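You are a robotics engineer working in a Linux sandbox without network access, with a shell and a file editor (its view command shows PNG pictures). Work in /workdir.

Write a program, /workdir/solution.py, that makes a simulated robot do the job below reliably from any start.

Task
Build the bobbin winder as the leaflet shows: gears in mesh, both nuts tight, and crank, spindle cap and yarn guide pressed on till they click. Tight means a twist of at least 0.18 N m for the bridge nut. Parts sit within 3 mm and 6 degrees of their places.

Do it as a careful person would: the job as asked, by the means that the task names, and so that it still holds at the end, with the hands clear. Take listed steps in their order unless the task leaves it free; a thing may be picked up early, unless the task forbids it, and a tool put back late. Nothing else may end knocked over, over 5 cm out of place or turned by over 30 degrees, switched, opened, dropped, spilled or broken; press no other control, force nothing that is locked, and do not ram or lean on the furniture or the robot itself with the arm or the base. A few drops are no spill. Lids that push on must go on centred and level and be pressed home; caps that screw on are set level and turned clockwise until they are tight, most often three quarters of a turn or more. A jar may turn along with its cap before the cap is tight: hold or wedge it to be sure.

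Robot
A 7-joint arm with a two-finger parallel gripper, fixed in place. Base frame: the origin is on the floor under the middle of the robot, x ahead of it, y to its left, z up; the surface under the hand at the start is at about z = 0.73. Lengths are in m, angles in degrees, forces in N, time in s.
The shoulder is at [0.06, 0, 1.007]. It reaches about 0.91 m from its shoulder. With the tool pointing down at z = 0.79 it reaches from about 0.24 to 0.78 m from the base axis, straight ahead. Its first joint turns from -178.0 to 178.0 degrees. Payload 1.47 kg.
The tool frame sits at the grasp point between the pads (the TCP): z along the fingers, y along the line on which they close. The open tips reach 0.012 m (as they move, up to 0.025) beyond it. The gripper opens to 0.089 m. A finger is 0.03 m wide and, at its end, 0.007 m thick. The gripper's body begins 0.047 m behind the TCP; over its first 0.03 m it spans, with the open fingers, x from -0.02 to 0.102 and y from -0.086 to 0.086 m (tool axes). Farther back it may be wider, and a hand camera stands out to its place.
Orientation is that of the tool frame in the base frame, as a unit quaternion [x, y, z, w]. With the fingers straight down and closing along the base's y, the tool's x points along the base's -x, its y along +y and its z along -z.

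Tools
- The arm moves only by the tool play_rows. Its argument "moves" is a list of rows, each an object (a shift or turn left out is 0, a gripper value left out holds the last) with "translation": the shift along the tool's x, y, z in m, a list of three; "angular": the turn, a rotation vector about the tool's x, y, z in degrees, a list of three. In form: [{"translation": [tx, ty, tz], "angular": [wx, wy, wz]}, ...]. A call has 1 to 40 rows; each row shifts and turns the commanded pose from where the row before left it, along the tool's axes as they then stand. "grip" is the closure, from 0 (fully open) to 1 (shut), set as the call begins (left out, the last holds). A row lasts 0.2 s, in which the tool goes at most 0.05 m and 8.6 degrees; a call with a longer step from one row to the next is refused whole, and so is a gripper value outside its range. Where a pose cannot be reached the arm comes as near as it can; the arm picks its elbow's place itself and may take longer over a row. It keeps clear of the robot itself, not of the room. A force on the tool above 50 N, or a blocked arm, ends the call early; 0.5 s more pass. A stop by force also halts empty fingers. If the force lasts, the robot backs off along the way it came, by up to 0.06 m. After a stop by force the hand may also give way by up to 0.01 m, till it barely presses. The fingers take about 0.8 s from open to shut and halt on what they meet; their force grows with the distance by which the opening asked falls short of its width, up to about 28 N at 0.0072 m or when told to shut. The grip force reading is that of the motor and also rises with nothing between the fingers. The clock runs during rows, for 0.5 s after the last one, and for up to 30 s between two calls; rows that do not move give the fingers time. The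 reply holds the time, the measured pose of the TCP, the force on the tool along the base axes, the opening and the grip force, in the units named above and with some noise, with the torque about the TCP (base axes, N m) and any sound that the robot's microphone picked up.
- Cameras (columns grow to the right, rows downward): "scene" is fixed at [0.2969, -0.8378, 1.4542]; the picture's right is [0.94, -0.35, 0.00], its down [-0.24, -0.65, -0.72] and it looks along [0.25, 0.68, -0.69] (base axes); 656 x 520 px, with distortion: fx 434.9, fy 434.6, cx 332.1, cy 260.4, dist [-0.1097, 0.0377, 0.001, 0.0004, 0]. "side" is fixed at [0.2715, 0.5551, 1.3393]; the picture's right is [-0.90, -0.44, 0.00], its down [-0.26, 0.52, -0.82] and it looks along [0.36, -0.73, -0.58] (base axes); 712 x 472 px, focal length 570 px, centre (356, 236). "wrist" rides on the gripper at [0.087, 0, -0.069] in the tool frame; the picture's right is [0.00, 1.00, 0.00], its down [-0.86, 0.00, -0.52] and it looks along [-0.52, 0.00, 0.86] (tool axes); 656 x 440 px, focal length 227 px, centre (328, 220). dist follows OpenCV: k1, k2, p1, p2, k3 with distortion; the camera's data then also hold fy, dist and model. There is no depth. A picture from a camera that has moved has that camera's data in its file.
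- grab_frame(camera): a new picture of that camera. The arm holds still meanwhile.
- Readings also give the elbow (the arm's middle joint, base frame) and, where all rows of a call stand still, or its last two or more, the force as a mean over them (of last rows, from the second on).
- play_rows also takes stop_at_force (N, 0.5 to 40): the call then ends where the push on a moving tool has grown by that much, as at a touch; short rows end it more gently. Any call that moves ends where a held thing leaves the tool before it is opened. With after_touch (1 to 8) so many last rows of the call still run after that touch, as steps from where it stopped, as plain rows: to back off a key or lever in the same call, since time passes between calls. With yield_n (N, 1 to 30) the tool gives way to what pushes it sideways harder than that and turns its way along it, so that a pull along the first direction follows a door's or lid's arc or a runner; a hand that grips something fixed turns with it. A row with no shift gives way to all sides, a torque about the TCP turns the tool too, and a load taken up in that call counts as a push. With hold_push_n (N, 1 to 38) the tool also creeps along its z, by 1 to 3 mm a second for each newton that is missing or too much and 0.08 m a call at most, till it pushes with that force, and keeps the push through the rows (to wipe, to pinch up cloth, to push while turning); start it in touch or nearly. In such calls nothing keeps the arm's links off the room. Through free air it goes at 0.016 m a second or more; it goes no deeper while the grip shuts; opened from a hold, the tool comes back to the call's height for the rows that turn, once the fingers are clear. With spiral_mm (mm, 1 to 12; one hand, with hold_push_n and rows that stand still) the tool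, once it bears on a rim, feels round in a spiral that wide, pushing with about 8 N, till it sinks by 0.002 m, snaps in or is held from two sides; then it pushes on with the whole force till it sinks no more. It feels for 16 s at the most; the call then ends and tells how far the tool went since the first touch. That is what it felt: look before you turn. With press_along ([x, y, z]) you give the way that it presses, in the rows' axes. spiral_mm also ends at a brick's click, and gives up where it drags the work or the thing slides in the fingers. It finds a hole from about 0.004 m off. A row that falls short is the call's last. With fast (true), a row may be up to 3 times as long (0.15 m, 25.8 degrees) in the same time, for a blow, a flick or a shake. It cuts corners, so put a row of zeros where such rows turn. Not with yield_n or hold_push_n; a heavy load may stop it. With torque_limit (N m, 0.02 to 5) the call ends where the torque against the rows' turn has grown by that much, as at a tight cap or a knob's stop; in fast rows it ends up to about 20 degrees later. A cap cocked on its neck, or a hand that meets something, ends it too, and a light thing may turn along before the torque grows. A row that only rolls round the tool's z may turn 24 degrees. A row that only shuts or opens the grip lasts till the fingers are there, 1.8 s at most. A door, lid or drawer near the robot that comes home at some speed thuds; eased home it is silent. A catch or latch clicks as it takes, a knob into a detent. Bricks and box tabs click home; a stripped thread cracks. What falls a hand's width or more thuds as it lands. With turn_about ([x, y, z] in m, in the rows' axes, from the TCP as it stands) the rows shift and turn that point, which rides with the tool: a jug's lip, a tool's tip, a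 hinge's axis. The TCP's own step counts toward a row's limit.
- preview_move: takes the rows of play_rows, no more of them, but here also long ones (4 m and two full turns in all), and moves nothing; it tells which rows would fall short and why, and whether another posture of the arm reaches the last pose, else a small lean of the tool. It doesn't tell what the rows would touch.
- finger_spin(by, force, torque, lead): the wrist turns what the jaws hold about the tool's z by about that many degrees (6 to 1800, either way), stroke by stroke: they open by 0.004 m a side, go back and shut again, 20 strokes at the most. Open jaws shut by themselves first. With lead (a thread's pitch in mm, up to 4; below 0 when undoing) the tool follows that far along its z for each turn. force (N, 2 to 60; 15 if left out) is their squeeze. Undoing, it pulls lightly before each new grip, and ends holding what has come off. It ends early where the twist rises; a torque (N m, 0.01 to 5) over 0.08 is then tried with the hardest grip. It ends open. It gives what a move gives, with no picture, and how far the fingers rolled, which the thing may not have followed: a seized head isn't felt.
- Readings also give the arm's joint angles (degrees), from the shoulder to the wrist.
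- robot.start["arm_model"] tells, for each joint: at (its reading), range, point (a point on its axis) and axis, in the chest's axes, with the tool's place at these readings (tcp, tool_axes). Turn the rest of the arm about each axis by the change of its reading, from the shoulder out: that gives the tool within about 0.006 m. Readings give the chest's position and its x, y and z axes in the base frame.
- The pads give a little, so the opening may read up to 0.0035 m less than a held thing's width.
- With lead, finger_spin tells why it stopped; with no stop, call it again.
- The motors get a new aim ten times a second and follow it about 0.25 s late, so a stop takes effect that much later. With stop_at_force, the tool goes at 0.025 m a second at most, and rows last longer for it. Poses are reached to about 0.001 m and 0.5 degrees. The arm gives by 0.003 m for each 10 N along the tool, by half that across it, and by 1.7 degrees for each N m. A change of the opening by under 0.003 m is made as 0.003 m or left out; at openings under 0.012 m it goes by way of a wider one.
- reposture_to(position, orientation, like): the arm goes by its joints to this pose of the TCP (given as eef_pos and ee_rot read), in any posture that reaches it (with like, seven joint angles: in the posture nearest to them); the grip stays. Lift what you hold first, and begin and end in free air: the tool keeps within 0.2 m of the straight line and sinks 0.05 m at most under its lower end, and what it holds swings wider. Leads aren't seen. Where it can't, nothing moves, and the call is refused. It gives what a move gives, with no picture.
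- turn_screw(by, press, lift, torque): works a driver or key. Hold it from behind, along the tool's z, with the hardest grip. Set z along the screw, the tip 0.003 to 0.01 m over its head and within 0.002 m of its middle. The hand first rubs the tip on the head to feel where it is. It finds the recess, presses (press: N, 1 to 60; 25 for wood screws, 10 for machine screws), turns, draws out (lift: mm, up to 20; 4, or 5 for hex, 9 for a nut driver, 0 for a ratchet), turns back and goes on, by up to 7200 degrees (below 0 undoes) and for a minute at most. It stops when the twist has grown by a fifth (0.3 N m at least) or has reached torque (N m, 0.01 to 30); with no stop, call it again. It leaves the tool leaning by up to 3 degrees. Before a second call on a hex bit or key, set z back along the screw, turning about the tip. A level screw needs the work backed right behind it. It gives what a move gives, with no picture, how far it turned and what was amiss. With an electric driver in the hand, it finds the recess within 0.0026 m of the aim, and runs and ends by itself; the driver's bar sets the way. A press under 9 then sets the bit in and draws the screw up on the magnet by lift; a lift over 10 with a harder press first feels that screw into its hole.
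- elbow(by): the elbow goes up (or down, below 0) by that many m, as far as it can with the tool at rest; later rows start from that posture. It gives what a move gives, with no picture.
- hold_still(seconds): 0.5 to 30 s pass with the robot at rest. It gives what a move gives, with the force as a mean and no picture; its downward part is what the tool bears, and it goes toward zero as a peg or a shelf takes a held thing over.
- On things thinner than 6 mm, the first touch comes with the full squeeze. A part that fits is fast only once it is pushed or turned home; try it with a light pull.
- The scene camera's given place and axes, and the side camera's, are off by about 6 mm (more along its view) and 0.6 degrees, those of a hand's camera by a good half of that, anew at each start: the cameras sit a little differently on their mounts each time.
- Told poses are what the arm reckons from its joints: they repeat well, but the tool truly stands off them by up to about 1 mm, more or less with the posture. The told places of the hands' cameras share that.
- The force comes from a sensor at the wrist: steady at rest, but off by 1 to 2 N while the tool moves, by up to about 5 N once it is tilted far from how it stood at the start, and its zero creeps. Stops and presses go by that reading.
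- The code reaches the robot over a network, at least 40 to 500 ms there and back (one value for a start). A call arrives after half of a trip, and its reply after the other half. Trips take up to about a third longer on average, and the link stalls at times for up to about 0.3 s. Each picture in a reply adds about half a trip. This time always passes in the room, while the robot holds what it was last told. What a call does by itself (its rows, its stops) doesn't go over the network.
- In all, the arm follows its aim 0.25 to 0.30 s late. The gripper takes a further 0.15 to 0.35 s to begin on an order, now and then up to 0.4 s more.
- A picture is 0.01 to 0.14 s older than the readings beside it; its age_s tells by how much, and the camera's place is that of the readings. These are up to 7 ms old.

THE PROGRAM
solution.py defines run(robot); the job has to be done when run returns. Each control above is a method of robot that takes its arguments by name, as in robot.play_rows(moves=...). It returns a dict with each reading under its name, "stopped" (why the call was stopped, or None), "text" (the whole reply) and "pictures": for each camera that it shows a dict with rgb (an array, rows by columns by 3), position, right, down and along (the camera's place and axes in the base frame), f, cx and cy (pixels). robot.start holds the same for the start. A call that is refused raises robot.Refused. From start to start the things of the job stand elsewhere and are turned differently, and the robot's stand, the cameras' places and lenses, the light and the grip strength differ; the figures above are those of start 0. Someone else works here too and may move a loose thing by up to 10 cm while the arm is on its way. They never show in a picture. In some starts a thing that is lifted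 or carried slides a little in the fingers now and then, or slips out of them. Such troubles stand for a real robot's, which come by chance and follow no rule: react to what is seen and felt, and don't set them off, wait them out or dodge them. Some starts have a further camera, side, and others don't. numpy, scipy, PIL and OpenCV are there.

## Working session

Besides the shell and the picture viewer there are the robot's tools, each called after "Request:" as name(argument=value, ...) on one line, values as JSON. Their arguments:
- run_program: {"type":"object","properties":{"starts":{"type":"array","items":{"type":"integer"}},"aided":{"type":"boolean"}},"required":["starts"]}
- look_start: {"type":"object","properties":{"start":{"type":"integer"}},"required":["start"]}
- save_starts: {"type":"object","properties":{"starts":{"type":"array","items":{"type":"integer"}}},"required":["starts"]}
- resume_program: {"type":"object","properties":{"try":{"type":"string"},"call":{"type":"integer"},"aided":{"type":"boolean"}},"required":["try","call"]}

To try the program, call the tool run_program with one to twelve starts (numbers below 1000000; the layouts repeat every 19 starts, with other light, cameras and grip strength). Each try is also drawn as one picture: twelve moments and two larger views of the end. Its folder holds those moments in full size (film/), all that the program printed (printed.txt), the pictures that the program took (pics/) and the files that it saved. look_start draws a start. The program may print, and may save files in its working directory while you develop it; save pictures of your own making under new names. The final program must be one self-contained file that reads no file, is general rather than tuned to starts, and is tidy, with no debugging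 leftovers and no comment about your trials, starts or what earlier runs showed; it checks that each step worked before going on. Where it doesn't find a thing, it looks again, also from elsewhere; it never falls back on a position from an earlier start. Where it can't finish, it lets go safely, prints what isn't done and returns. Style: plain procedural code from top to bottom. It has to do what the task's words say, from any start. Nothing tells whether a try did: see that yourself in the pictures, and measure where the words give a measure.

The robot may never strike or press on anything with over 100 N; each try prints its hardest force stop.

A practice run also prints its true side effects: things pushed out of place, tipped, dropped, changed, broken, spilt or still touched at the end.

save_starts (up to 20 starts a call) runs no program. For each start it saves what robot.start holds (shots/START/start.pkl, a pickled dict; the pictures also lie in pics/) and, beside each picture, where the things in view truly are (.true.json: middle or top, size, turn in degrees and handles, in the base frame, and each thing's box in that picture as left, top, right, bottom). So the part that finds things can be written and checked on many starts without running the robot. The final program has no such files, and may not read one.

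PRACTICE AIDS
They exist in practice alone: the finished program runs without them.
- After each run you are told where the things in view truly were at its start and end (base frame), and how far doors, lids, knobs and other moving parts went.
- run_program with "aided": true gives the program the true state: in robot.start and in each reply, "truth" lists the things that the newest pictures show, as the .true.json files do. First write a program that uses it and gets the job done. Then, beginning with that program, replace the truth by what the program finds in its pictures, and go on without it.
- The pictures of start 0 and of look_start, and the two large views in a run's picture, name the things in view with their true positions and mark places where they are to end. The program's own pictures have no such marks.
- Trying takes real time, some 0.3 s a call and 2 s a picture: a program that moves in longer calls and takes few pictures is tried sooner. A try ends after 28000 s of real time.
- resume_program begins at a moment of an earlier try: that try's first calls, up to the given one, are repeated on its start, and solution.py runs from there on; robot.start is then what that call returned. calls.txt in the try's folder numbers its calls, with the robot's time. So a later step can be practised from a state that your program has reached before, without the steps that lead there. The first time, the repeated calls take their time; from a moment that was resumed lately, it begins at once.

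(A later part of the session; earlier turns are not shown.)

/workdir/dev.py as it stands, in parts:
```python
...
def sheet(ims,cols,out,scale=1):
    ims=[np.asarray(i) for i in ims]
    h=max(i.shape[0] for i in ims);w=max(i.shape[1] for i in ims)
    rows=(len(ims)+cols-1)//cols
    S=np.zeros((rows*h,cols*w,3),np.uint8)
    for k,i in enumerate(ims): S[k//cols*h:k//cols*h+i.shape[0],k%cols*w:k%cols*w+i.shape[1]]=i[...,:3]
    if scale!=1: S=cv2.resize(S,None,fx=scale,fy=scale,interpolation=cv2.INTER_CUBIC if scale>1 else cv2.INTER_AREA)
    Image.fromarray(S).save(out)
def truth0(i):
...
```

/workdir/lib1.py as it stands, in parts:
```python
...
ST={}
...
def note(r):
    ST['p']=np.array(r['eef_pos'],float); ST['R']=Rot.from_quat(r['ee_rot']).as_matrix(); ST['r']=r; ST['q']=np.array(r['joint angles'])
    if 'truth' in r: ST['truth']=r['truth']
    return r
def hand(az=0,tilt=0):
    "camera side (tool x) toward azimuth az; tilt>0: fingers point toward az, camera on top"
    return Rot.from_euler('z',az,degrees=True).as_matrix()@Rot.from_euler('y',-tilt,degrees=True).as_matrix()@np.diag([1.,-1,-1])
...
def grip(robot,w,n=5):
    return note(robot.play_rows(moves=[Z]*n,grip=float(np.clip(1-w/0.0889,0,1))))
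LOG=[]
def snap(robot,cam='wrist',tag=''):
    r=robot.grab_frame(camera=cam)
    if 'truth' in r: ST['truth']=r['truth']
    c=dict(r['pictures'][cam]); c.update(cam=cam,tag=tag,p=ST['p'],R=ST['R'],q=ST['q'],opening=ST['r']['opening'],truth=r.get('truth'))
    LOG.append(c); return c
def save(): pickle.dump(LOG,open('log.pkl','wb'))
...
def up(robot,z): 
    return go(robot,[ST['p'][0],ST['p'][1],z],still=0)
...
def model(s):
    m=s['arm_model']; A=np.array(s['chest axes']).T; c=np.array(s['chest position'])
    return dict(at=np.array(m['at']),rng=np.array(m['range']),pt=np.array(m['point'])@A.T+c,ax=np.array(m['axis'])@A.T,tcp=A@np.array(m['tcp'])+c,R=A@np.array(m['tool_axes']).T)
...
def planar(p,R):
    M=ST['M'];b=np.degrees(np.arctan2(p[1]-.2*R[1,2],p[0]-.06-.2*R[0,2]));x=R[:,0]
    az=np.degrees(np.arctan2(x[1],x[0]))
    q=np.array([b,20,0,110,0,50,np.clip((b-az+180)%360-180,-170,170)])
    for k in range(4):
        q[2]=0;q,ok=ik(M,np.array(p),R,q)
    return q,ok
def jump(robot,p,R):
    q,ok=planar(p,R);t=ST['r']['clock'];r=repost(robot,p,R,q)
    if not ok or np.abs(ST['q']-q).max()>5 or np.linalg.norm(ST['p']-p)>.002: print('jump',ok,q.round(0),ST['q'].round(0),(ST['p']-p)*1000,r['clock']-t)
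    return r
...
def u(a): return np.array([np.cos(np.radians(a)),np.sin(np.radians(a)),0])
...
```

View /workdir/v/a.png

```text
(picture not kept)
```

```bash
cd /workdir && cat > exp.py <<'E'
def run(robot):
    note(robot.start);ST['M']=model(robot.start)
    seen={}
    def keep():
        for t in ST.get('truth',[]): seen.setdefault((t['name'],round(t['centre'][0],2),round(t['centre'][1],2)),t)
    keep()
    up(robot,max(ST['p'][2],1.0));grip(robot,.0889,1)
    s=-1 if ST['p'][1]>0 else 1
    for r,cs in ((.38,[-48,-16,16,48]),(.63,[50,25,0,-25,-50])):
        for a in cs:
            jump(robot,np.array([.06,0,.98])+r*u(s*a),hand(s*a,30));snap(robot,'wrist','survey');keep()
    T=list(seen.values())
    b=np.array([t for t in T if t['name']=='winder base'][0]['centre'][:2]+[.92])
    for az,tilt,off in ((-90,0,(0,-.02)),(0,0,(-.03,0)),(90,0,(0,.02)),(0,30,(-.1,0))):
        jump(robot,b+[*off,0],hand(az,tilt));snap(robot,'wrist','base')
    for t in sorted(T,key=lambda t:np.arctan2(t['centre'][1],t['centre'][0])):
        if t['name'] not in ('spindle gear','crank','yarn guide','bridge','large gear','spindle cap'): continue
        c=np.array(t['centre']);az=np.degrees(np.arctan2(c[1],c[0]-.06))
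        for tilt in (0,15,30,45):
            R=hand(az,tilt);p=np.array([c[0],c[1],.74])-R[:,2]*.18/np.cos(np.radians(tilt))
            if planar(p+.02*u(az),R)[1]: break
        if p[0]>b[0]+.2 and abs(p[1]-b[1])<.3: continue
        try: jump(robot,p,R)
        except robot.Refused as e: print(e);continue
        snap(robot,'wrist','hover '+t['name'])
    LOG[0]['all']=T;LOG[0]['start']={k:v for k,v in robot.start.items() if k!='pictures'}
    save()
E
cat lib1.py exp.py > solution.py; python -c "
from dev import *
print([t for t in truth0(6) if 'pin' in t['name'] and 'spind' not in t['name']])"
```

```text
[{'name': 'locking pin', 'centre': [0.496, 0.603, 0.758], 'size': [0.016, 0.016, 0.051], 'yaw': -90.0, 'tilt': 93, 'foot_top_z': [0.748, 0.767], 'box': [124, 185, 143, 199]}]
```

Request:
run_program(starts=[19,20,21,22,23,24,25,26,27,28], aided=true)

```text
start 19: the program ran to its end; ended at 41 s after 38 calls; force stops 0; side effects: none; picture: runs/016_start19/film.png
truly, at the start (base frame, m): spindle gear middle [0.881, 0.115, 0.8], turned -85.0 degrees; double gear middle [0.657, 0.035, 0.748], turned 17.0 degrees; large gear middle [0.547, 0.18, 0.77], turned -1.0 degrees; spacer middle [0.743, -0.128, 0.749], turned 8.0 degrees; spacer middle [0.452, -0.125, 0.749], turned -8.0 degrees; bridge middle [0.677, -0.188, 0.735], turned 85.0 degrees; drive collar middle [0.614, -0.414, 0.736], turned -91.0 degrees; wooden bobbin middle [0.548, -0.513, 0.763], turned 70.0 degrees; tension disc middle [0.43, -0.558, 0.734], turned 52.0 degrees; tension weight middle [0.496, -0.396, 0.739], turned 40.0 degrees; bridge nut middle [0.424, -0.194, 0.736], turned 1.0 degrees; bridge nut middle [0.368, -0.32, 0.736], turned -118.0 degrees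; crank middle [0.382, -0.426, 0.741], turned 22.0 degrees; spindle cap middle [0.56, -0.459, 0.739], turned -166.0 degrees; yarn guide middle [0.639, -0.496, 0.738], turned 14.0 degrees; winder base middle [0.563, -0.19, 0.766], turned -90.0 degrees
truly, at the end (base frame, m): spindle gear middle [0.881, 0.115, 0.8], turned -85.0 degrees; double gear middle [0.657, 0.035, 0.748], turned 17.0 degrees; large gear middle [0.547, 0.18, 0.77], turned -1.0 degrees; spacer middle [0.743, -0.128, 0.749], turned 8.0 degrees; spacer middle [0.452, -0.125, 0.749], turned -8.0 degrees; bridge middle [0.677, -0.188, 0.735], turned 85.0 degrees; drive collar middle [0.614, -0.414, 0.736], turned -91.0 degrees; wooden bobbin middle [0.548, -0.513, 0.763], turned 70.0 degrees; tension disc middle [0.43, -0.558, 0.734], turned 52.0 degrees; tension weight middle [0.496, -0.396, 0.739], turned 40.0 degrees; bridge nut middle [0.424, -0.194, 0.736], turned 1.0 degrees; bridge nut middle [0.368, -0.32, 0.736], turned -118.0 degrees; crank middle [0.382, -0.426, 0.741], turned 22.0 degrees; spindle cap middle [0.56, -0.459, 0.739], turned -166.0 degrees; yarn guide middle [0.639, -0.496, 0.738], turned 14.0 degrees; locking pin middle [0.496, 0.303, 0.758], turned -90.0 degrees

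start 20: the program ran to its end; ended at 43 s after 40 calls; force stops 0; side effects: none; picture: runs/016_start20/film.png
truly, at the start (base frame, m): spindle gear middle [0.457, -0.043, 0.8], turned -110.0 degrees; double gear middle [0.729, 0.145, 0.748], turned -88.0 degrees; large gear middle [0.488, 0.25, 0.768], turned 28.0 degrees; spacer middle [0.743, 0.074, 0.749], turned -129.0 degrees; spacer middle [0.643, 0.411, 0.749], turned -100.0 degrees; bridge middle [0.702, -0.091, 0.735], turned -89.0 degrees; drive collar middle [0.593, -0.269, 0.736], turned 131.0 degrees; wooden bobbin middle [0.742, -0.431, 0.763], turned -158.0 degrees; tension disc middle [0.596, -0.448, 0.734], turned -66.0 degrees; tension weight middle [0.619, -0.35, 0.739], turned 38.0 degrees; bridge nut middle [0.502, -0.131, 0.736], turned 11.0 degrees; bridge nut middle [0.835, -0.287, 0.736], turned -141.0 degrees; crank middle [0.45, -0.411, 0.741], turned 160.0 degrees; spindle cap middle [0.504, -0.346, 0.739], turned -52.0 degrees; yarn guide middle [0.42, -0.288, 0.738], turned -147.0 degrees; winder base middle [0.613, -0.04, 0.766], turned -90.0 degrees
truly, at the end (base frame, m): spindle gear middle [0.457, -0.043, 0.8], turned -110.0 degrees; double gear middle [0.729, 0.145, 0.748], turned -88.0 degrees; large gear middle [0.488, 0.25, 0.768], turned 28.0 degrees; spacer middle [0.743, 0.074, 0.749], turned -129.0 degrees; spacer middle [0.643, 0.411, 0.749], turned -100.0 degrees; bridge middle [0.702, -0.091, 0.735], turned -89.0 degrees; drive collar middle [0.593, -0.269, 0.736], turned 131.0 degrees; wooden bobbin middle [0.742, -0.431, 0.763], turned -158.0 degrees; tension disc middle [0.596, -0.448, 0.734], turned -66.0 degrees; tension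 weight middle [0.619, -0.35, 0.739], turned 38.0 degrees; bridge nut middle [0.502, -0.131, 0.736], turned 11.0 degrees; bridge nut middle [0.835, -0.287, 0.736], turned -141.0 degrees; crank middle [0.45, -0.411, 0.741], turned 160.0 degrees; spindle cap middle [0.504, -0.346, 0.739], turned -52.0 degrees; yarn guide middle [0.42, -0.288, 0.738], turned -147.0 degrees; locking pin middle [0.546, 0.453, 0.758], turned -90.0 degrees
jump True [ -0.  12.   0. 112.   0.  26.   0.] [  0.  12.   0. 112.   0.  26.   0.] [-0.2  2.9 -0.1] 2.3000000000000007
jump True [-50.  12.   0. 112.  -0.  26.   0.] [-49.  12.  -1. 112.   1.  26.  -1.] [-1.3562  2.108   0.1   ] 1.3999999999999986

start 21: the program ran to its end; ended at 43 s after 40 calls; force stops 0; side effects: none; picture: runs/016_start21/film.png
truly, at the start (base frame, m): spindle gear middle [0.391, 0.195, 0.8], turned -68.0 degrees; double gear middle [0.56, 0.312, 0.748], turned -75.0 degrees; large gear middle [0.354, 0.096, 0.768], turned -8.0 degrees; spacer middle [0.554, 0.204, 0.749], turned 141.0 degrees; spacer middle [0.612, 0.23, 0.749], turned 20.0 degrees; bridge middle [0.697, -0.028, 0.735], turned 76.0 degrees; drive collar middle [0.813, -0.326, 0.736], turned 161.0 degrees; wooden bobbin middle [0.666, -0.469, 0.763], turned -177.0 degrees; tension disc middle [0.623, -0.208, 0.734], turned -99.0 degrees; tension weight middle [0.686, -0.318, 0.739], turned 117.0 degrees; bridge nut middle [0.576, -0.368, 0.736], turned 176.0 degrees; bridge nut middle [0.442, -0.216, 0.736], turned -64.0 degrees; crank middle [0.447, -0.013, 0.741], turned 112.0 degrees; spindle cap middle [0.502, -0.358, 0.739], turned -129.0 degrees; yarn guide middle [0.515, -0.195, 0.738], turned -8.0 degrees
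truly, at the end (base frame, m): spindle gear middle [0.391, 0.195, 0.8], turned -68.0 degrees; double gear middle [0.56, 0.312, 0.748], turned -75.0 degrees; large gear middle [0.354, 0.096, 0.768], turned -8.0 degrees; spacer middle [0.554, 0.204, 0.749], turned 141.0 degrees; spacer middle [0.612, 0.23, 0.749], turned 20.0 degrees; bridge middle [0.697, -0.028, 0.735], turned 76.0 degrees; drive collar middle [0.813, -0.326, 0.736], turned 161.0 degrees; wooden bobbin middle [0.666, -0.469, 0.763], turned -177.0 degrees; tension disc middle [0.623, -0.208, 0.734], turned -99.0 degrees; tension weight middle [0.686, -0.318, 0.739], turned 117.0 degrees; bridge nut middle [0.576, -0.368, 0.736], turned 176.0 degrees; bridge nut middle [0.442, -0.216, 0.736], turned -64.0 degrees; crank middle [0.447, -0.013, 0.741], turned 112.0 degrees; spindle cap middle [0.502, -0.358, 0.739], turned -129.0 degrees; yarn guide middle [0.515, -0.195, 0.738], turned -8.0 degrees; winder base middle [0.563, 0.01, 0.766], turned -90.0 degrees
jump True [  1.   4.   0. 121.   0.  56.   1.] [ -8.   4.   9. 121.  -1.  56.   2.] [-0.1  0.3 -0.5] 2.6999999999999993
jump True [-23.   8.   0. 116.   0.  57.   0.] [-28.   8.   5. 116.  -1.  57.   0.] [ 0.5 -0.5 -0.8] 2.200000000000003

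start 22: the program ran to its end; ended at 51 s after 38 calls; force stops 0; side effects: none; picture: runs/016_start22/film.png
truly, at the start (base frame, m): spindle gear middle [0.419, 0.386, 0.8], turned -87.0 degrees; double gear middle [0.398, 0.084, 0.748], turned -57.0 degrees; large gear middle [0.454, 0.271, 0.768], turned -50.0 degrees; spacer middle [0.696, 0.345, 0.749], turned -131.0 degrees; spacer middle [0.72, 0.075, 0.749], turned 114.0 degrees; bridge middle [0.657, 0.043, 0.735], turned -86.0 degrees; drive collar middle [0.702, -0.115, 0.736], turned -67.0 degrees; wooden bobbin middle [0.637, -0.295, 0.763], turned 4.0 degrees; tension disc middle [0.745, -0.271, 0.734], turned 41.0 degrees; tension weight middle [0.501, -0.288, 0.739], turned 125.0 degrees; bridge nut middle [0.437, -0.221, 0.736], turned -150.0 degrees; bridge nut middle [0.522, -0.231, 0.736], turned -155.0 degrees; crank middle [0.381, -0.049, 0.741], turned -110.0 degrees; spindle cap middle [0.612, -0.238, 0.739], turned 135.0 degrees; yarn guide middle [0.863, -0.306, 0.738], turned -106.0 degrees; winder base middle [0.563, 0.01, 0.766], turned -90.0 degrees
truly, at the end (base frame, m): spindle gear middle [0.419, 0.386, 0.8], turned -87.0 degrees; double gear middle [0.398, 0.084, 0.748], turned -57.0 degrees; large gear middle [0.454, 0.271, 0.768], turned -50.0 degrees; spacer middle [0.696, 0.345, 0.749], turned -131.0 degrees; spacer middle [0.72, 0.075, 0.749], turned 114.0 degrees; bridge middle [0.657, 0.043, 0.735], turned -86.0 degrees; drive collar middle [0.702, -0.115, 0.736], turned -67.0 degrees; wooden bobbin middle [0.637, -0.295, 0.763], turned 4.0 degrees; tension disc middle [0.745, -0.271, 0.734], turned 41.0 degrees; tension weight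 middle [0.501, -0.288, 0.739], turned 125.0 degrees; bridge nut middle [0.437, -0.221, 0.736], turned -150.0 degrees; bridge nut middle [0.522, -0.231, 0.736], turned -155.0 degrees; crank middle [0.381, -0.049, 0.741], turned -110.0 degrees; spindle cap middle [0.612, -0.238, 0.739], turned 135.0 degrees; yarn guide middle [0.863, -0.306, 0.738], turned -106.0 degrees; locking pin middle [0.496, 0.503, 0.758], turned -90.0 degrees
jump True [  1.   4.   0. 121.   0.  56.   1.] [ -8.   4.  10. 121.  -1.  56.   2.] [ 0.1 -0.5  0. ] 3.200000000000003
jump True [  3.   9.   0. 114.   0.  57. -87.] [ -2.   9.   5. 114.  -1.  57. -86.] [ 0.4 -0.5 -0.2] 3.1999999999999957

start 23: the program ran to its end; ended at 47 s after 40 calls; force stops 0; side effects: none; picture: runs/016_start23/film.png
truly, at the start (base frame, m): spindle gear middle [0.515, 0.126, 0.8], turned 55.0 degrees; double gear middle [0.663, 0.055, 0.748], turned 24.0 degrees; large gear middle [0.338, 0.094, 0.768], turned 24.0 degrees; spacer middle [0.772, 0.056, 0.749], turned -17.0 degrees; spacer middle [0.683, 0.247, 0.749], turned -13.0 degrees; bridge middle [0.732, -0.139, 0.735], turned -97.0 degrees; drive collar middle [0.419, -0.548, 0.736], turned -107.0 degrees; wooden bobbin middle [0.635, -0.577, 0.763], turned -110.0 degrees; tension disc middle [0.773, -0.438, 0.734], turned 133.0 degrees; tension weight middle [0.35, -0.522, 0.739], turned 52.0 degrees; bridge nut middle [0.414, -0.125, 0.736], turned -134.0 degrees; bridge nut middle [0.589, -0.679, 0.736], turned 161.0 degrees; crank middle [0.531, -0.417, 0.741], turned 22.0 degrees; spindle cap middle [0.317, -0.339, 0.739], turned 150.0 degrees; yarn guide middle [0.71, -0.326, 0.738], turned 50.0 degrees; winder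 base middle [0.563, -0.19, 0.766], turned -90.0 degrees
truly, at the end (base frame, m): spindle gear middle [0.515, 0.126, 0.8], turned 55.0 degrees; double gear middle [0.663, 0.055, 0.748], turned 24.0 degrees; large gear middle [0.338, 0.094, 0.768], turned 24.0 degrees; spacer middle [0.772, 0.056, 0.749], turned -17.0 degrees; spacer middle [0.683, 0.247, 0.749], turned -13.0 degrees; bridge middle [0.732, -0.139, 0.735], turned -97.0 degrees; drive collar middle [0.419, -0.548, 0.736], turned -107.0 degrees; wooden bobbin middle [0.635, -0.577, 0.763], turned -110.0 degrees; tension disc middle [0.773, -0.438, 0.734], turned 133.0 degrees; tension weight middle [0.35, -0.522, 0.739], turned 52.0 degrees; bridge nut middle [0.414, -0.125, 0.736], turned -134.0 degrees; bridge nut middle [0.589, -0.679, 0.736], turned 161.0 degrees; crank middle [0.531, -0.417, 0.741], turned 22.0 degrees; spindle cap middle [0.317, -0.339, 0.739], turned 150.0 degrees; yarn guide middle [0.71, -0.326, 0.738], turned 50.0 degrees; locking pin middle [0.496, 0.303, 0.758], turned -90.0 degrees
jump True [ -0.  12.   0. 112.   0.  26.  -0.] [  0.  12.  -0. 112.   0.  26.   0.] [ 0.1  1.9 -0.9] 2.4999999999999982

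start 24: the program ran to its end; ended at 54 s after 40 calls; force stops 0; side effects: none; picture: runs/016_start24/film.png
truly, at the start (base frame, m): spindle gear middle [0.468, 0.402, 0.8], turned -175.0 degrees; double gear middle [0.689, 0.347, 0.748], turned -155.0 degrees; large gear middle [0.427, 0.156, 0.768], turned -108.0 degrees; spacer middle [0.719, 0.191, 0.749], turned -50.0 degrees; spacer middle [0.713, 0.474, 0.749], turned -90.0 degrees; bridge middle [0.683, 0.038, 0.735], turned 87.0 degrees; drive collar middle [0.461, 0.035, 0.736], turned 7.0 degrees; wooden bobbin middle [0.632, -0.162, 0.763], turned -7.0 degrees; tension disc middle [0.518, -0.094, 0.734], turned -63.0 degrees; tension weight middle [0.47, -0.159, 0.739], turned -156.0 degrees; bridge nut middle [0.531, -0.246, 0.736], turned -28.0 degrees; bridge nut middle [0.7, -0.209, 0.736], turned 25.0 degrees; crank middle [0.733, -0.286, 0.741], turned -145.0 degrees; spindle cap middle [0.42, -0.117, 0.739], turned -35.0 degrees; yarn guide middle [0.387, -0.06, 0.738], turned -95.0 degrees; winder base middle [0.563, 0.11, 0.766], turned -90.0 degrees
truly, at the end (base frame, m): spindle gear middle [0.468, 0.402, 0.8], turned -175.0 degrees; double gear middle [0.689, 0.347, 0.748], turned -155.0 degrees; large gear middle [0.427, 0.156, 0.768], turned -108.0 degrees; spacer middle [0.719, 0.191, 0.749], turned -50.0 degrees; spacer middle [0.713, 0.474, 0.749], turned -90.0 degrees; bridge middle [0.683, 0.038, 0.735], turned 87.0 degrees; drive collar middle [0.461, 0.035, 0.736], turned 7.0 degrees; wooden bobbin middle [0.632, -0.162, 0.763], turned -7.0 degrees; tension disc middle [0.518, -0.094, 0.734], turned -63.0 degrees; tension weight middle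 [0.47, -0.159, 0.739], turned -156.0 degrees; bridge nut middle [0.531, -0.246, 0.736], turned -28.0 degrees; bridge nut middle [0.7, -0.209, 0.736], turned 25.0 degrees; crank middle [0.733, -0.286, 0.741], turned -145.0 degrees; spindle cap middle [0.42, -0.117, 0.739], turned -35.0 degrees; yarn guide middle [0.387, -0.06, 0.738], turned -95.0 degrees; locking pin middle [0.496, 0.603, 0.758], turned -90.0 degrees
truly, parts that move: light switch rocker turns from -7 (shut) to 7 (open) degrees: 7 at the start, 7 to 7 on the way, 7 at the end

start 25: the program ran to its end; ended at 51 s after 40 calls; force stops 0; side effects: none; picture: runs/016_start25/film.png
truly, at the start (base frame, m): spindle gear middle [0.472, 0.347, 0.8], turned -23.0 degrees; double gear middle [0.707, 0.549, 0.748], turned -97.0 degrees; large gear middle [0.424, 0.154, 0.768], turned -79.0 degrees; spacer middle [0.562, 0.455, 0.749], turned -145.0 degrees; spacer middle [0.632, 0.401, 0.749], turned -156.0 degrees; bridge middle [0.69, 0.091, 0.735], turned -72.0 degrees; drive collar middle [0.629, -0.343, 0.736], turned -95.0 degrees; wooden bobbin middle [0.561, -0.135, 0.763], turned 37.0 degrees; tension disc middle [0.549, -0.275, 0.734], turned -83.0 degrees; tension weight middle [0.625, -0.141, 0.739], turned -59.0 degrees; bridge nut middle [0.699, -0.357, 0.736], turned 75.0 degrees; bridge nut middle [0.394, -0.166, 0.736], turned -174.0 degrees; crank middle [0.466, -0.136, 0.741], turned 89.0 degrees; spindle cap middle [0.663, -0.279, 0.739], turned -135.0 degrees; yarn guide middle [0.742, -0.117, 0.738], turned -19.0 degrees
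truly, at the end (base frame, m): spindle gear middle [0.472, 0.347, 0.8], turned -23.0 degrees; double gear middle [0.707, 0.549, 0.748], turned -97.0 degrees; large gear middle [0.424, 0.154, 0.768], turned -79.0 degrees; spacer middle [0.562, 0.455, 0.749], turned -145.0 degrees; spacer middle [0.632, 0.401, 0.749], turned -156.0 degrees; bridge middle [0.69, 0.091, 0.735], turned -72.0 degrees; drive collar middle [0.629, -0.343, 0.736], turned -95.0 degrees; wooden bobbin middle [0.561, -0.135, 0.763], turned 37.0 degrees; tension disc middle [0.549, -0.275, 0.734], turned -83.0 degrees; tension weight middle [0.625, -0.141, 0.739], turned -59.0 degrees; bridge nut middle [0.699, -0.357, 0.736], turned 75.0 degrees; bridge nut middle [0.394, -0.166, 0.736], turned -174.0 degrees; crank middle [0.466, -0.136, 0.741], turned 89.0 degrees; spindle cap middle [0.663, -0.279, 0.739], turned -135.0 degrees; yarn guide middle [0.742, -0.117, 0.738], turned -19.0 degrees; locking pin middle [0.496, 0.603, 0.758], turned -90.0 degrees
truly, parts that move: light switch rocker turns from -7 (shut) to 7 (open) degrees: 7 at the start, 7 to 7 on the way, 7 at the end
jump True [-25.  12.   0. 112.   0.  26.  -0.] [-24.  12.  -1. 112.   0.  26.   0.] [ 0.8261  1.8495 -0.3   ] 2.6000000000000014
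jump True [ 13.   6.   0. 118.   0.  56.  13.] [  5.   6.   8. 118.  -1.  56.  14.] [-0.1 -0.4 -0.2] 3.0

start 26: the program ran to its end; ended at 43 s after 40 calls; force stops 0; side effects: none; picture: runs/016_start26/film.png
truly, at the start (base frame, m): spindle gear middle [0.787, 0.47, 0.8], turned 137.0 degrees; double gear middle [0.64, 0.337, 0.748], turned 9.0 degrees; large gear middle [0.431, 0.323, 0.768], turned -98.0 degrees; spacer middle [0.561, 0.401, 0.749], turned -4.0 degrees; spacer middle [0.705, 0.24, 0.749], turned -167.0 degrees; bridge middle [0.673, 0.046, 0.735], turned -87.0 degrees; drive collar middle [0.636, -0.178, 0.736], turned 50.0 degrees; wooden bobbin middle [0.645, -0.3, 0.763], turned -23.0 degrees; tension disc middle [0.413, -0.174, 0.734], turned -2.0 degrees; tension weight middle [0.718, -0.41, 0.739], turned 152.0 degrees; bridge nut middle [0.724, -0.115, 0.736], turned -68.0 degrees; bridge nut middle [0.523, -0.316, 0.736], turned 23.0 degrees; crank middle [0.539, -0.147, 0.741], turned -30.0 degrees; spindle cap middle [0.416, -0.027, 0.739], turned 96.0 degrees; yarn guide middle [0.592, -0.235, 0.738], turned -73.0 degrees
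truly, at the end (base frame, m): spindle gear middle [0.787, 0.47, 0.8], turned 137.0 degrees; double gear middle [0.64, 0.337, 0.748], turned 9.0 degrees; large gear middle [0.431, 0.323, 0.768], turned -98.0 degrees; spacer middle [0.561, 0.401, 0.749], turned -4.0 degrees; spacer middle [0.705, 0.24, 0.749], turned -167.0 degrees; bridge middle [0.673, 0.046, 0.735], turned -87.0 degrees; drive collar middle [0.636, -0.178, 0.736], turned 50.0 degrees; wooden bobbin middle [0.645, -0.3, 0.763], turned -23.0 degrees; tension disc middle [0.413, -0.174, 0.734], turned -2.0 degrees; tension weight middle [0.718, -0.41, 0.739], turned 152.0 degrees; bridge nut middle [0.724, -0.115, 0.736], turned -68.0 degrees; bridge nut middle [0.523, -0.316, 0.736], turned 23.0 degrees; crank middle [0.539, -0.147, 0.741], turned -30.0 degrees; spindle cap middle [0.416, -0.027, 0.739], turned 96.0 degrees; yarn guide middle [0.592, -0.235, 0.738], turned -73.0 degrees; locking pin middle [0.496, 0.553, 0.758], turned -90.0 degrees
jump True [-25.  12.   0. 112.  -0.  26.  -0.] [-24.  12.  -1. 112.   0.  26.   0.] [ 1.3261  2.4495 -0.7   ] 2.3000000000000007
jump True [  5.   9.   0. 114.  -0.  57.  95.] [  2.  10.   3. 114.  -0.  57.  95.] [ 0.7  3.2 -0.5] 2.8000000000000007
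jump True [  7.   4.   0. 120.  -0.  56.   7.] [ -2.   4.   9. 120.  -1.  56.   8.] [ 0.1  0.4 -0.1] 3.5

start 27: the program ran to its end; ended at 52 s after 40 calls; force stops 0; side effects: none; picture: runs/016_start27/film.png
truly, at the start (base frame, m): spindle gear middle [0.474, 0.406, 0.8], turned 82.0 degrees; double gear middle [0.362, 0.128, 0.748], turned -32.0 degrees; large gear middle [0.593, 0.293, 0.768], turned -85.0 degrees; spacer middle [0.701, 0.271, 0.749], turned -157.0 degrees; spacer middle [0.676, 0.432, 0.749], turned -76.0 degrees; bridge middle [0.7, 0.045, 0.735], turned -98.0 degrees; drive collar middle [0.463, -0.359, 0.736], turned 3.0 degrees; wooden bobbin middle [0.405, 0.01, 0.763], turned 5.0 degrees; tension disc middle [0.751, -0.342, 0.734], turned -97.0 degrees; tension weight middle [0.382, -0.439, 0.739], turned 13.0 degrees; bridge nut middle [0.713, -0.242, 0.736], turned 107.0 degrees; bridge nut middle [0.337, -0.381, 0.736], turned -68.0 degrees; crank middle [0.683, -0.442, 0.741], turned 34.0 degrees; spindle cap middle [0.615, -0.464, 0.739], turned -49.0 degrees; yarn guide middle [0.591, -0.315, 0.738], turned -101.0 degrees
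truly, at the end (base frame, m): spindle gear middle [0.474, 0.406, 0.8], turned 82.0 degrees; double gear middle [0.362, 0.128, 0.748], turned -32.0 degrees; large gear middle [0.593, 0.293, 0.768], turned -85.0 degrees; spacer middle [0.701, 0.271, 0.749], turned -157.0 degrees; spacer middle [0.676, 0.432, 0.749], turned -76.0 degrees; bridge middle [0.7, 0.045, 0.735], turned -98.0 degrees; drive collar middle [0.463, -0.359, 0.736], turned 3.0 degrees; wooden bobbin middle [0.405, 0.01, 0.763], turned 5.0 degrees; tension disc middle [0.751, -0.342, 0.734], turned -97.0 degrees; tension weight middle [0.382, -0.439, 0.739], turned 13.0 degrees; bridge nut middle [0.713, -0.242, 0.736], turned 107.0 degrees; bridge nut middle [0.337, -0.381, 0.736], turned -68.0 degrees; crank middle [0.683, -0.442, 0.741], turned 34.0 degrees; spindle cap middle [0.615, -0.464, 0.739], turned -49.0 degrees; yarn guide middle [0.591, -0.315, 0.738], turned -101.0 degrees; locking pin middle [0.496, 0.503, 0.758], turned -90.0 degrees
jump True [-25.  12.   0. 112.   0.  26.  -0.] [-24.  12.  -1. 112.   0.  26.  -0.] [ 0.3261  2.0495 -0.1   ] 2.6000000000000014
jump True [-50.  12.   0. 112.   0.  26.  -0.] [-49.  12.  -1. 112.   0.  26.  -0.] [ 0.6438  2.208  -0.2   ] 1.8999999999999986
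jump True [  1.   4.   0. 121.   0.  56.   1.] [ -5.   3.   6. 121.  -0.  56.   1.] [-0.5 -0.2  0. ] 3.200000000000003

start 28: the program ran to its end; ended at 48 s after 40 calls; force stops 0; side effects: none; picture: runs/016_start28/film.png
truly, at the start (base frame, m): spindle gear middle [0.831, 0.373, 0.8], turned -68.0 degrees; double gear middle [0.383, 0.086, 0.748], turned 54.0 degrees; large gear middle [0.646, 0.367, 0.769], turned -178.0 degrees; spacer middle [0.526, 0.229, 0.749], turned -59.0 degrees; spacer middle [0.442, 0.364, 0.749], turned 157.0 degrees; bridge middle [0.673, -0.001, 0.735], turned 82.0 degrees; drive collar middle [0.439, -0.029, 0.736], turned -106.0 degrees; wooden bobbin middle [0.407, -0.169, 0.763], turned 33.0 degrees; tension disc middle [0.708, -0.292, 0.734], turned -6.0 degrees; tension weight middle [0.556, -0.366, 0.739], turned -60.0 degrees; bridge nut middle [0.477, -0.088, 0.736], turned 94.0 degrees; bridge nut middle [0.513, -0.423, 0.736], turned -135.0 degrees; crank middle [0.689, -0.357, 0.741], turned -169.0 degrees; spindle cap middle [0.546, -0.221, 0.739], turned 136.0 degrees; yarn guide middle [0.537, -0.311, 0.738], turned -108.0 degrees; locking pin middle [0.496, 0.503, 0.758], turned -90.0 degrees
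truly, at the end (base frame, m): spindle gear middle [0.831, 0.373, 0.8], turned -68.0 degrees; double gear middle [0.383, 0.086, 0.748], turned 54.0 degrees; large gear middle [0.646, 0.367, 0.769], turned -178.0 degrees; spacer middle [0.526, 0.229, 0.749], turned -59.0 degrees; spacer middle [0.442, 0.364, 0.749], turned 157.0 degrees; bridge middle [0.673, -0.001, 0.735], turned 82.0 degrees; drive collar middle [0.439, -0.029, 0.736], turned -106.0 degrees; wooden bobbin middle [0.407, -0.169, 0.763], turned 33.0 degrees; tension disc middle [0.708, -0.292, 0.734], turned -6.0 degrees; tension weight middle [0.556, -0.366, 0.739], turned -60.0 degrees; bridge nut middle [0.477, -0.088, 0.736], turned 94.0 degrees; bridge nut middle [0.513, -0.423, 0.736], turned -135.0 degrees; crank middle [0.689, -0.357, 0.741], turned -169.0 degrees; spindle cap middle [0.546, -0.221, 0.739], turned 136.0 degrees; yarn guide middle [0.537, -0.311, 0.738], turned -108.0 degrees; spool spindle middle [0.613, 0.54, 0.786], turned -90.0 degrees
jump True [ 50.  12.   0. 112.   0.  26.  -0.] [ 49.  12.   1. 112.   0.  26.   0.] [ 1.6438 -1.308  -0.2   ] 2.599999999999998
```

```bash
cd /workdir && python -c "
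from dev import *
ims=[]
for s in range(19,29):
    L=pickle.load(open(f'runs/016_start{s}/log.pkl','rb'))
    ims.append(L[6]['rgb'])
    print(s,[c['tag'][6:] for c in L[13:]],L[0]['f'],L[0]['cx'],L[0].get('age_s'),L[0].get('dist'))
sheet(ims[:9],3,'v/a.png')
L=pickle.load(open('runs/012_start14/log.pkl','rb'));print([c['tag'] for c in L])
"
```

```text
19 ['crank', 'spindle cap', 'yarn guide', 'bridge', 'large gear'] 226.8 328.0 0.043 None
20 ['crank', 'spindle cap', 'yarn guide', 'bridge', 'spindle gear', 'large gear'] 226.8 328.0 0.107 None
21 ['spindle cap', 'yarn guide', 'bridge', 'crank', 'large gear', 'spindle gear'] 226.8 328.0 0.025 None
22 ['spindle cap', 'crank', 'bridge', 'large gear', 'spindle gear'] 226.8 328.0 0.025 None
23 ['spindle cap', 'crank', 'yarn guide', 'bridge', 'spindle gear', 'large gear'] 226.8 328.0 0.034 None
24 ['crank', 'spindle cap', 'yarn guide', 'bridge', 'large gear', 'spindle gear'] 226.8 328.0 0.025 None
25 ['spindle cap', 'crank', 'yarn guide', 'bridge', 'large gear', 'spindle gear'] 226.8 328.0 0.128 None
26 ['yarn guide', 'crank', 'spindle cap', 'bridge', 'spindle gear', 'large gear'] 226.8 328.0 0.037 None
27 ['spindle cap', 'crank', 'yarn guide', 'bridge', 'large gear', 'spindle gear'] 226.8 328.0 0.043 None
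28 ['yarn guide', 'crank', 'spindle cap', 'bridge', 'spindle gear', 'large gear'] 226.8 328.0 0.088 None
['pre', 'chk crank', 'crank', 'crank', 'crank', 'crank', 'pre', 'chk crank', 'chk crank', 'chk crank', 'chk crank', 'crank', 'crank', 'crank', 'crank']
```

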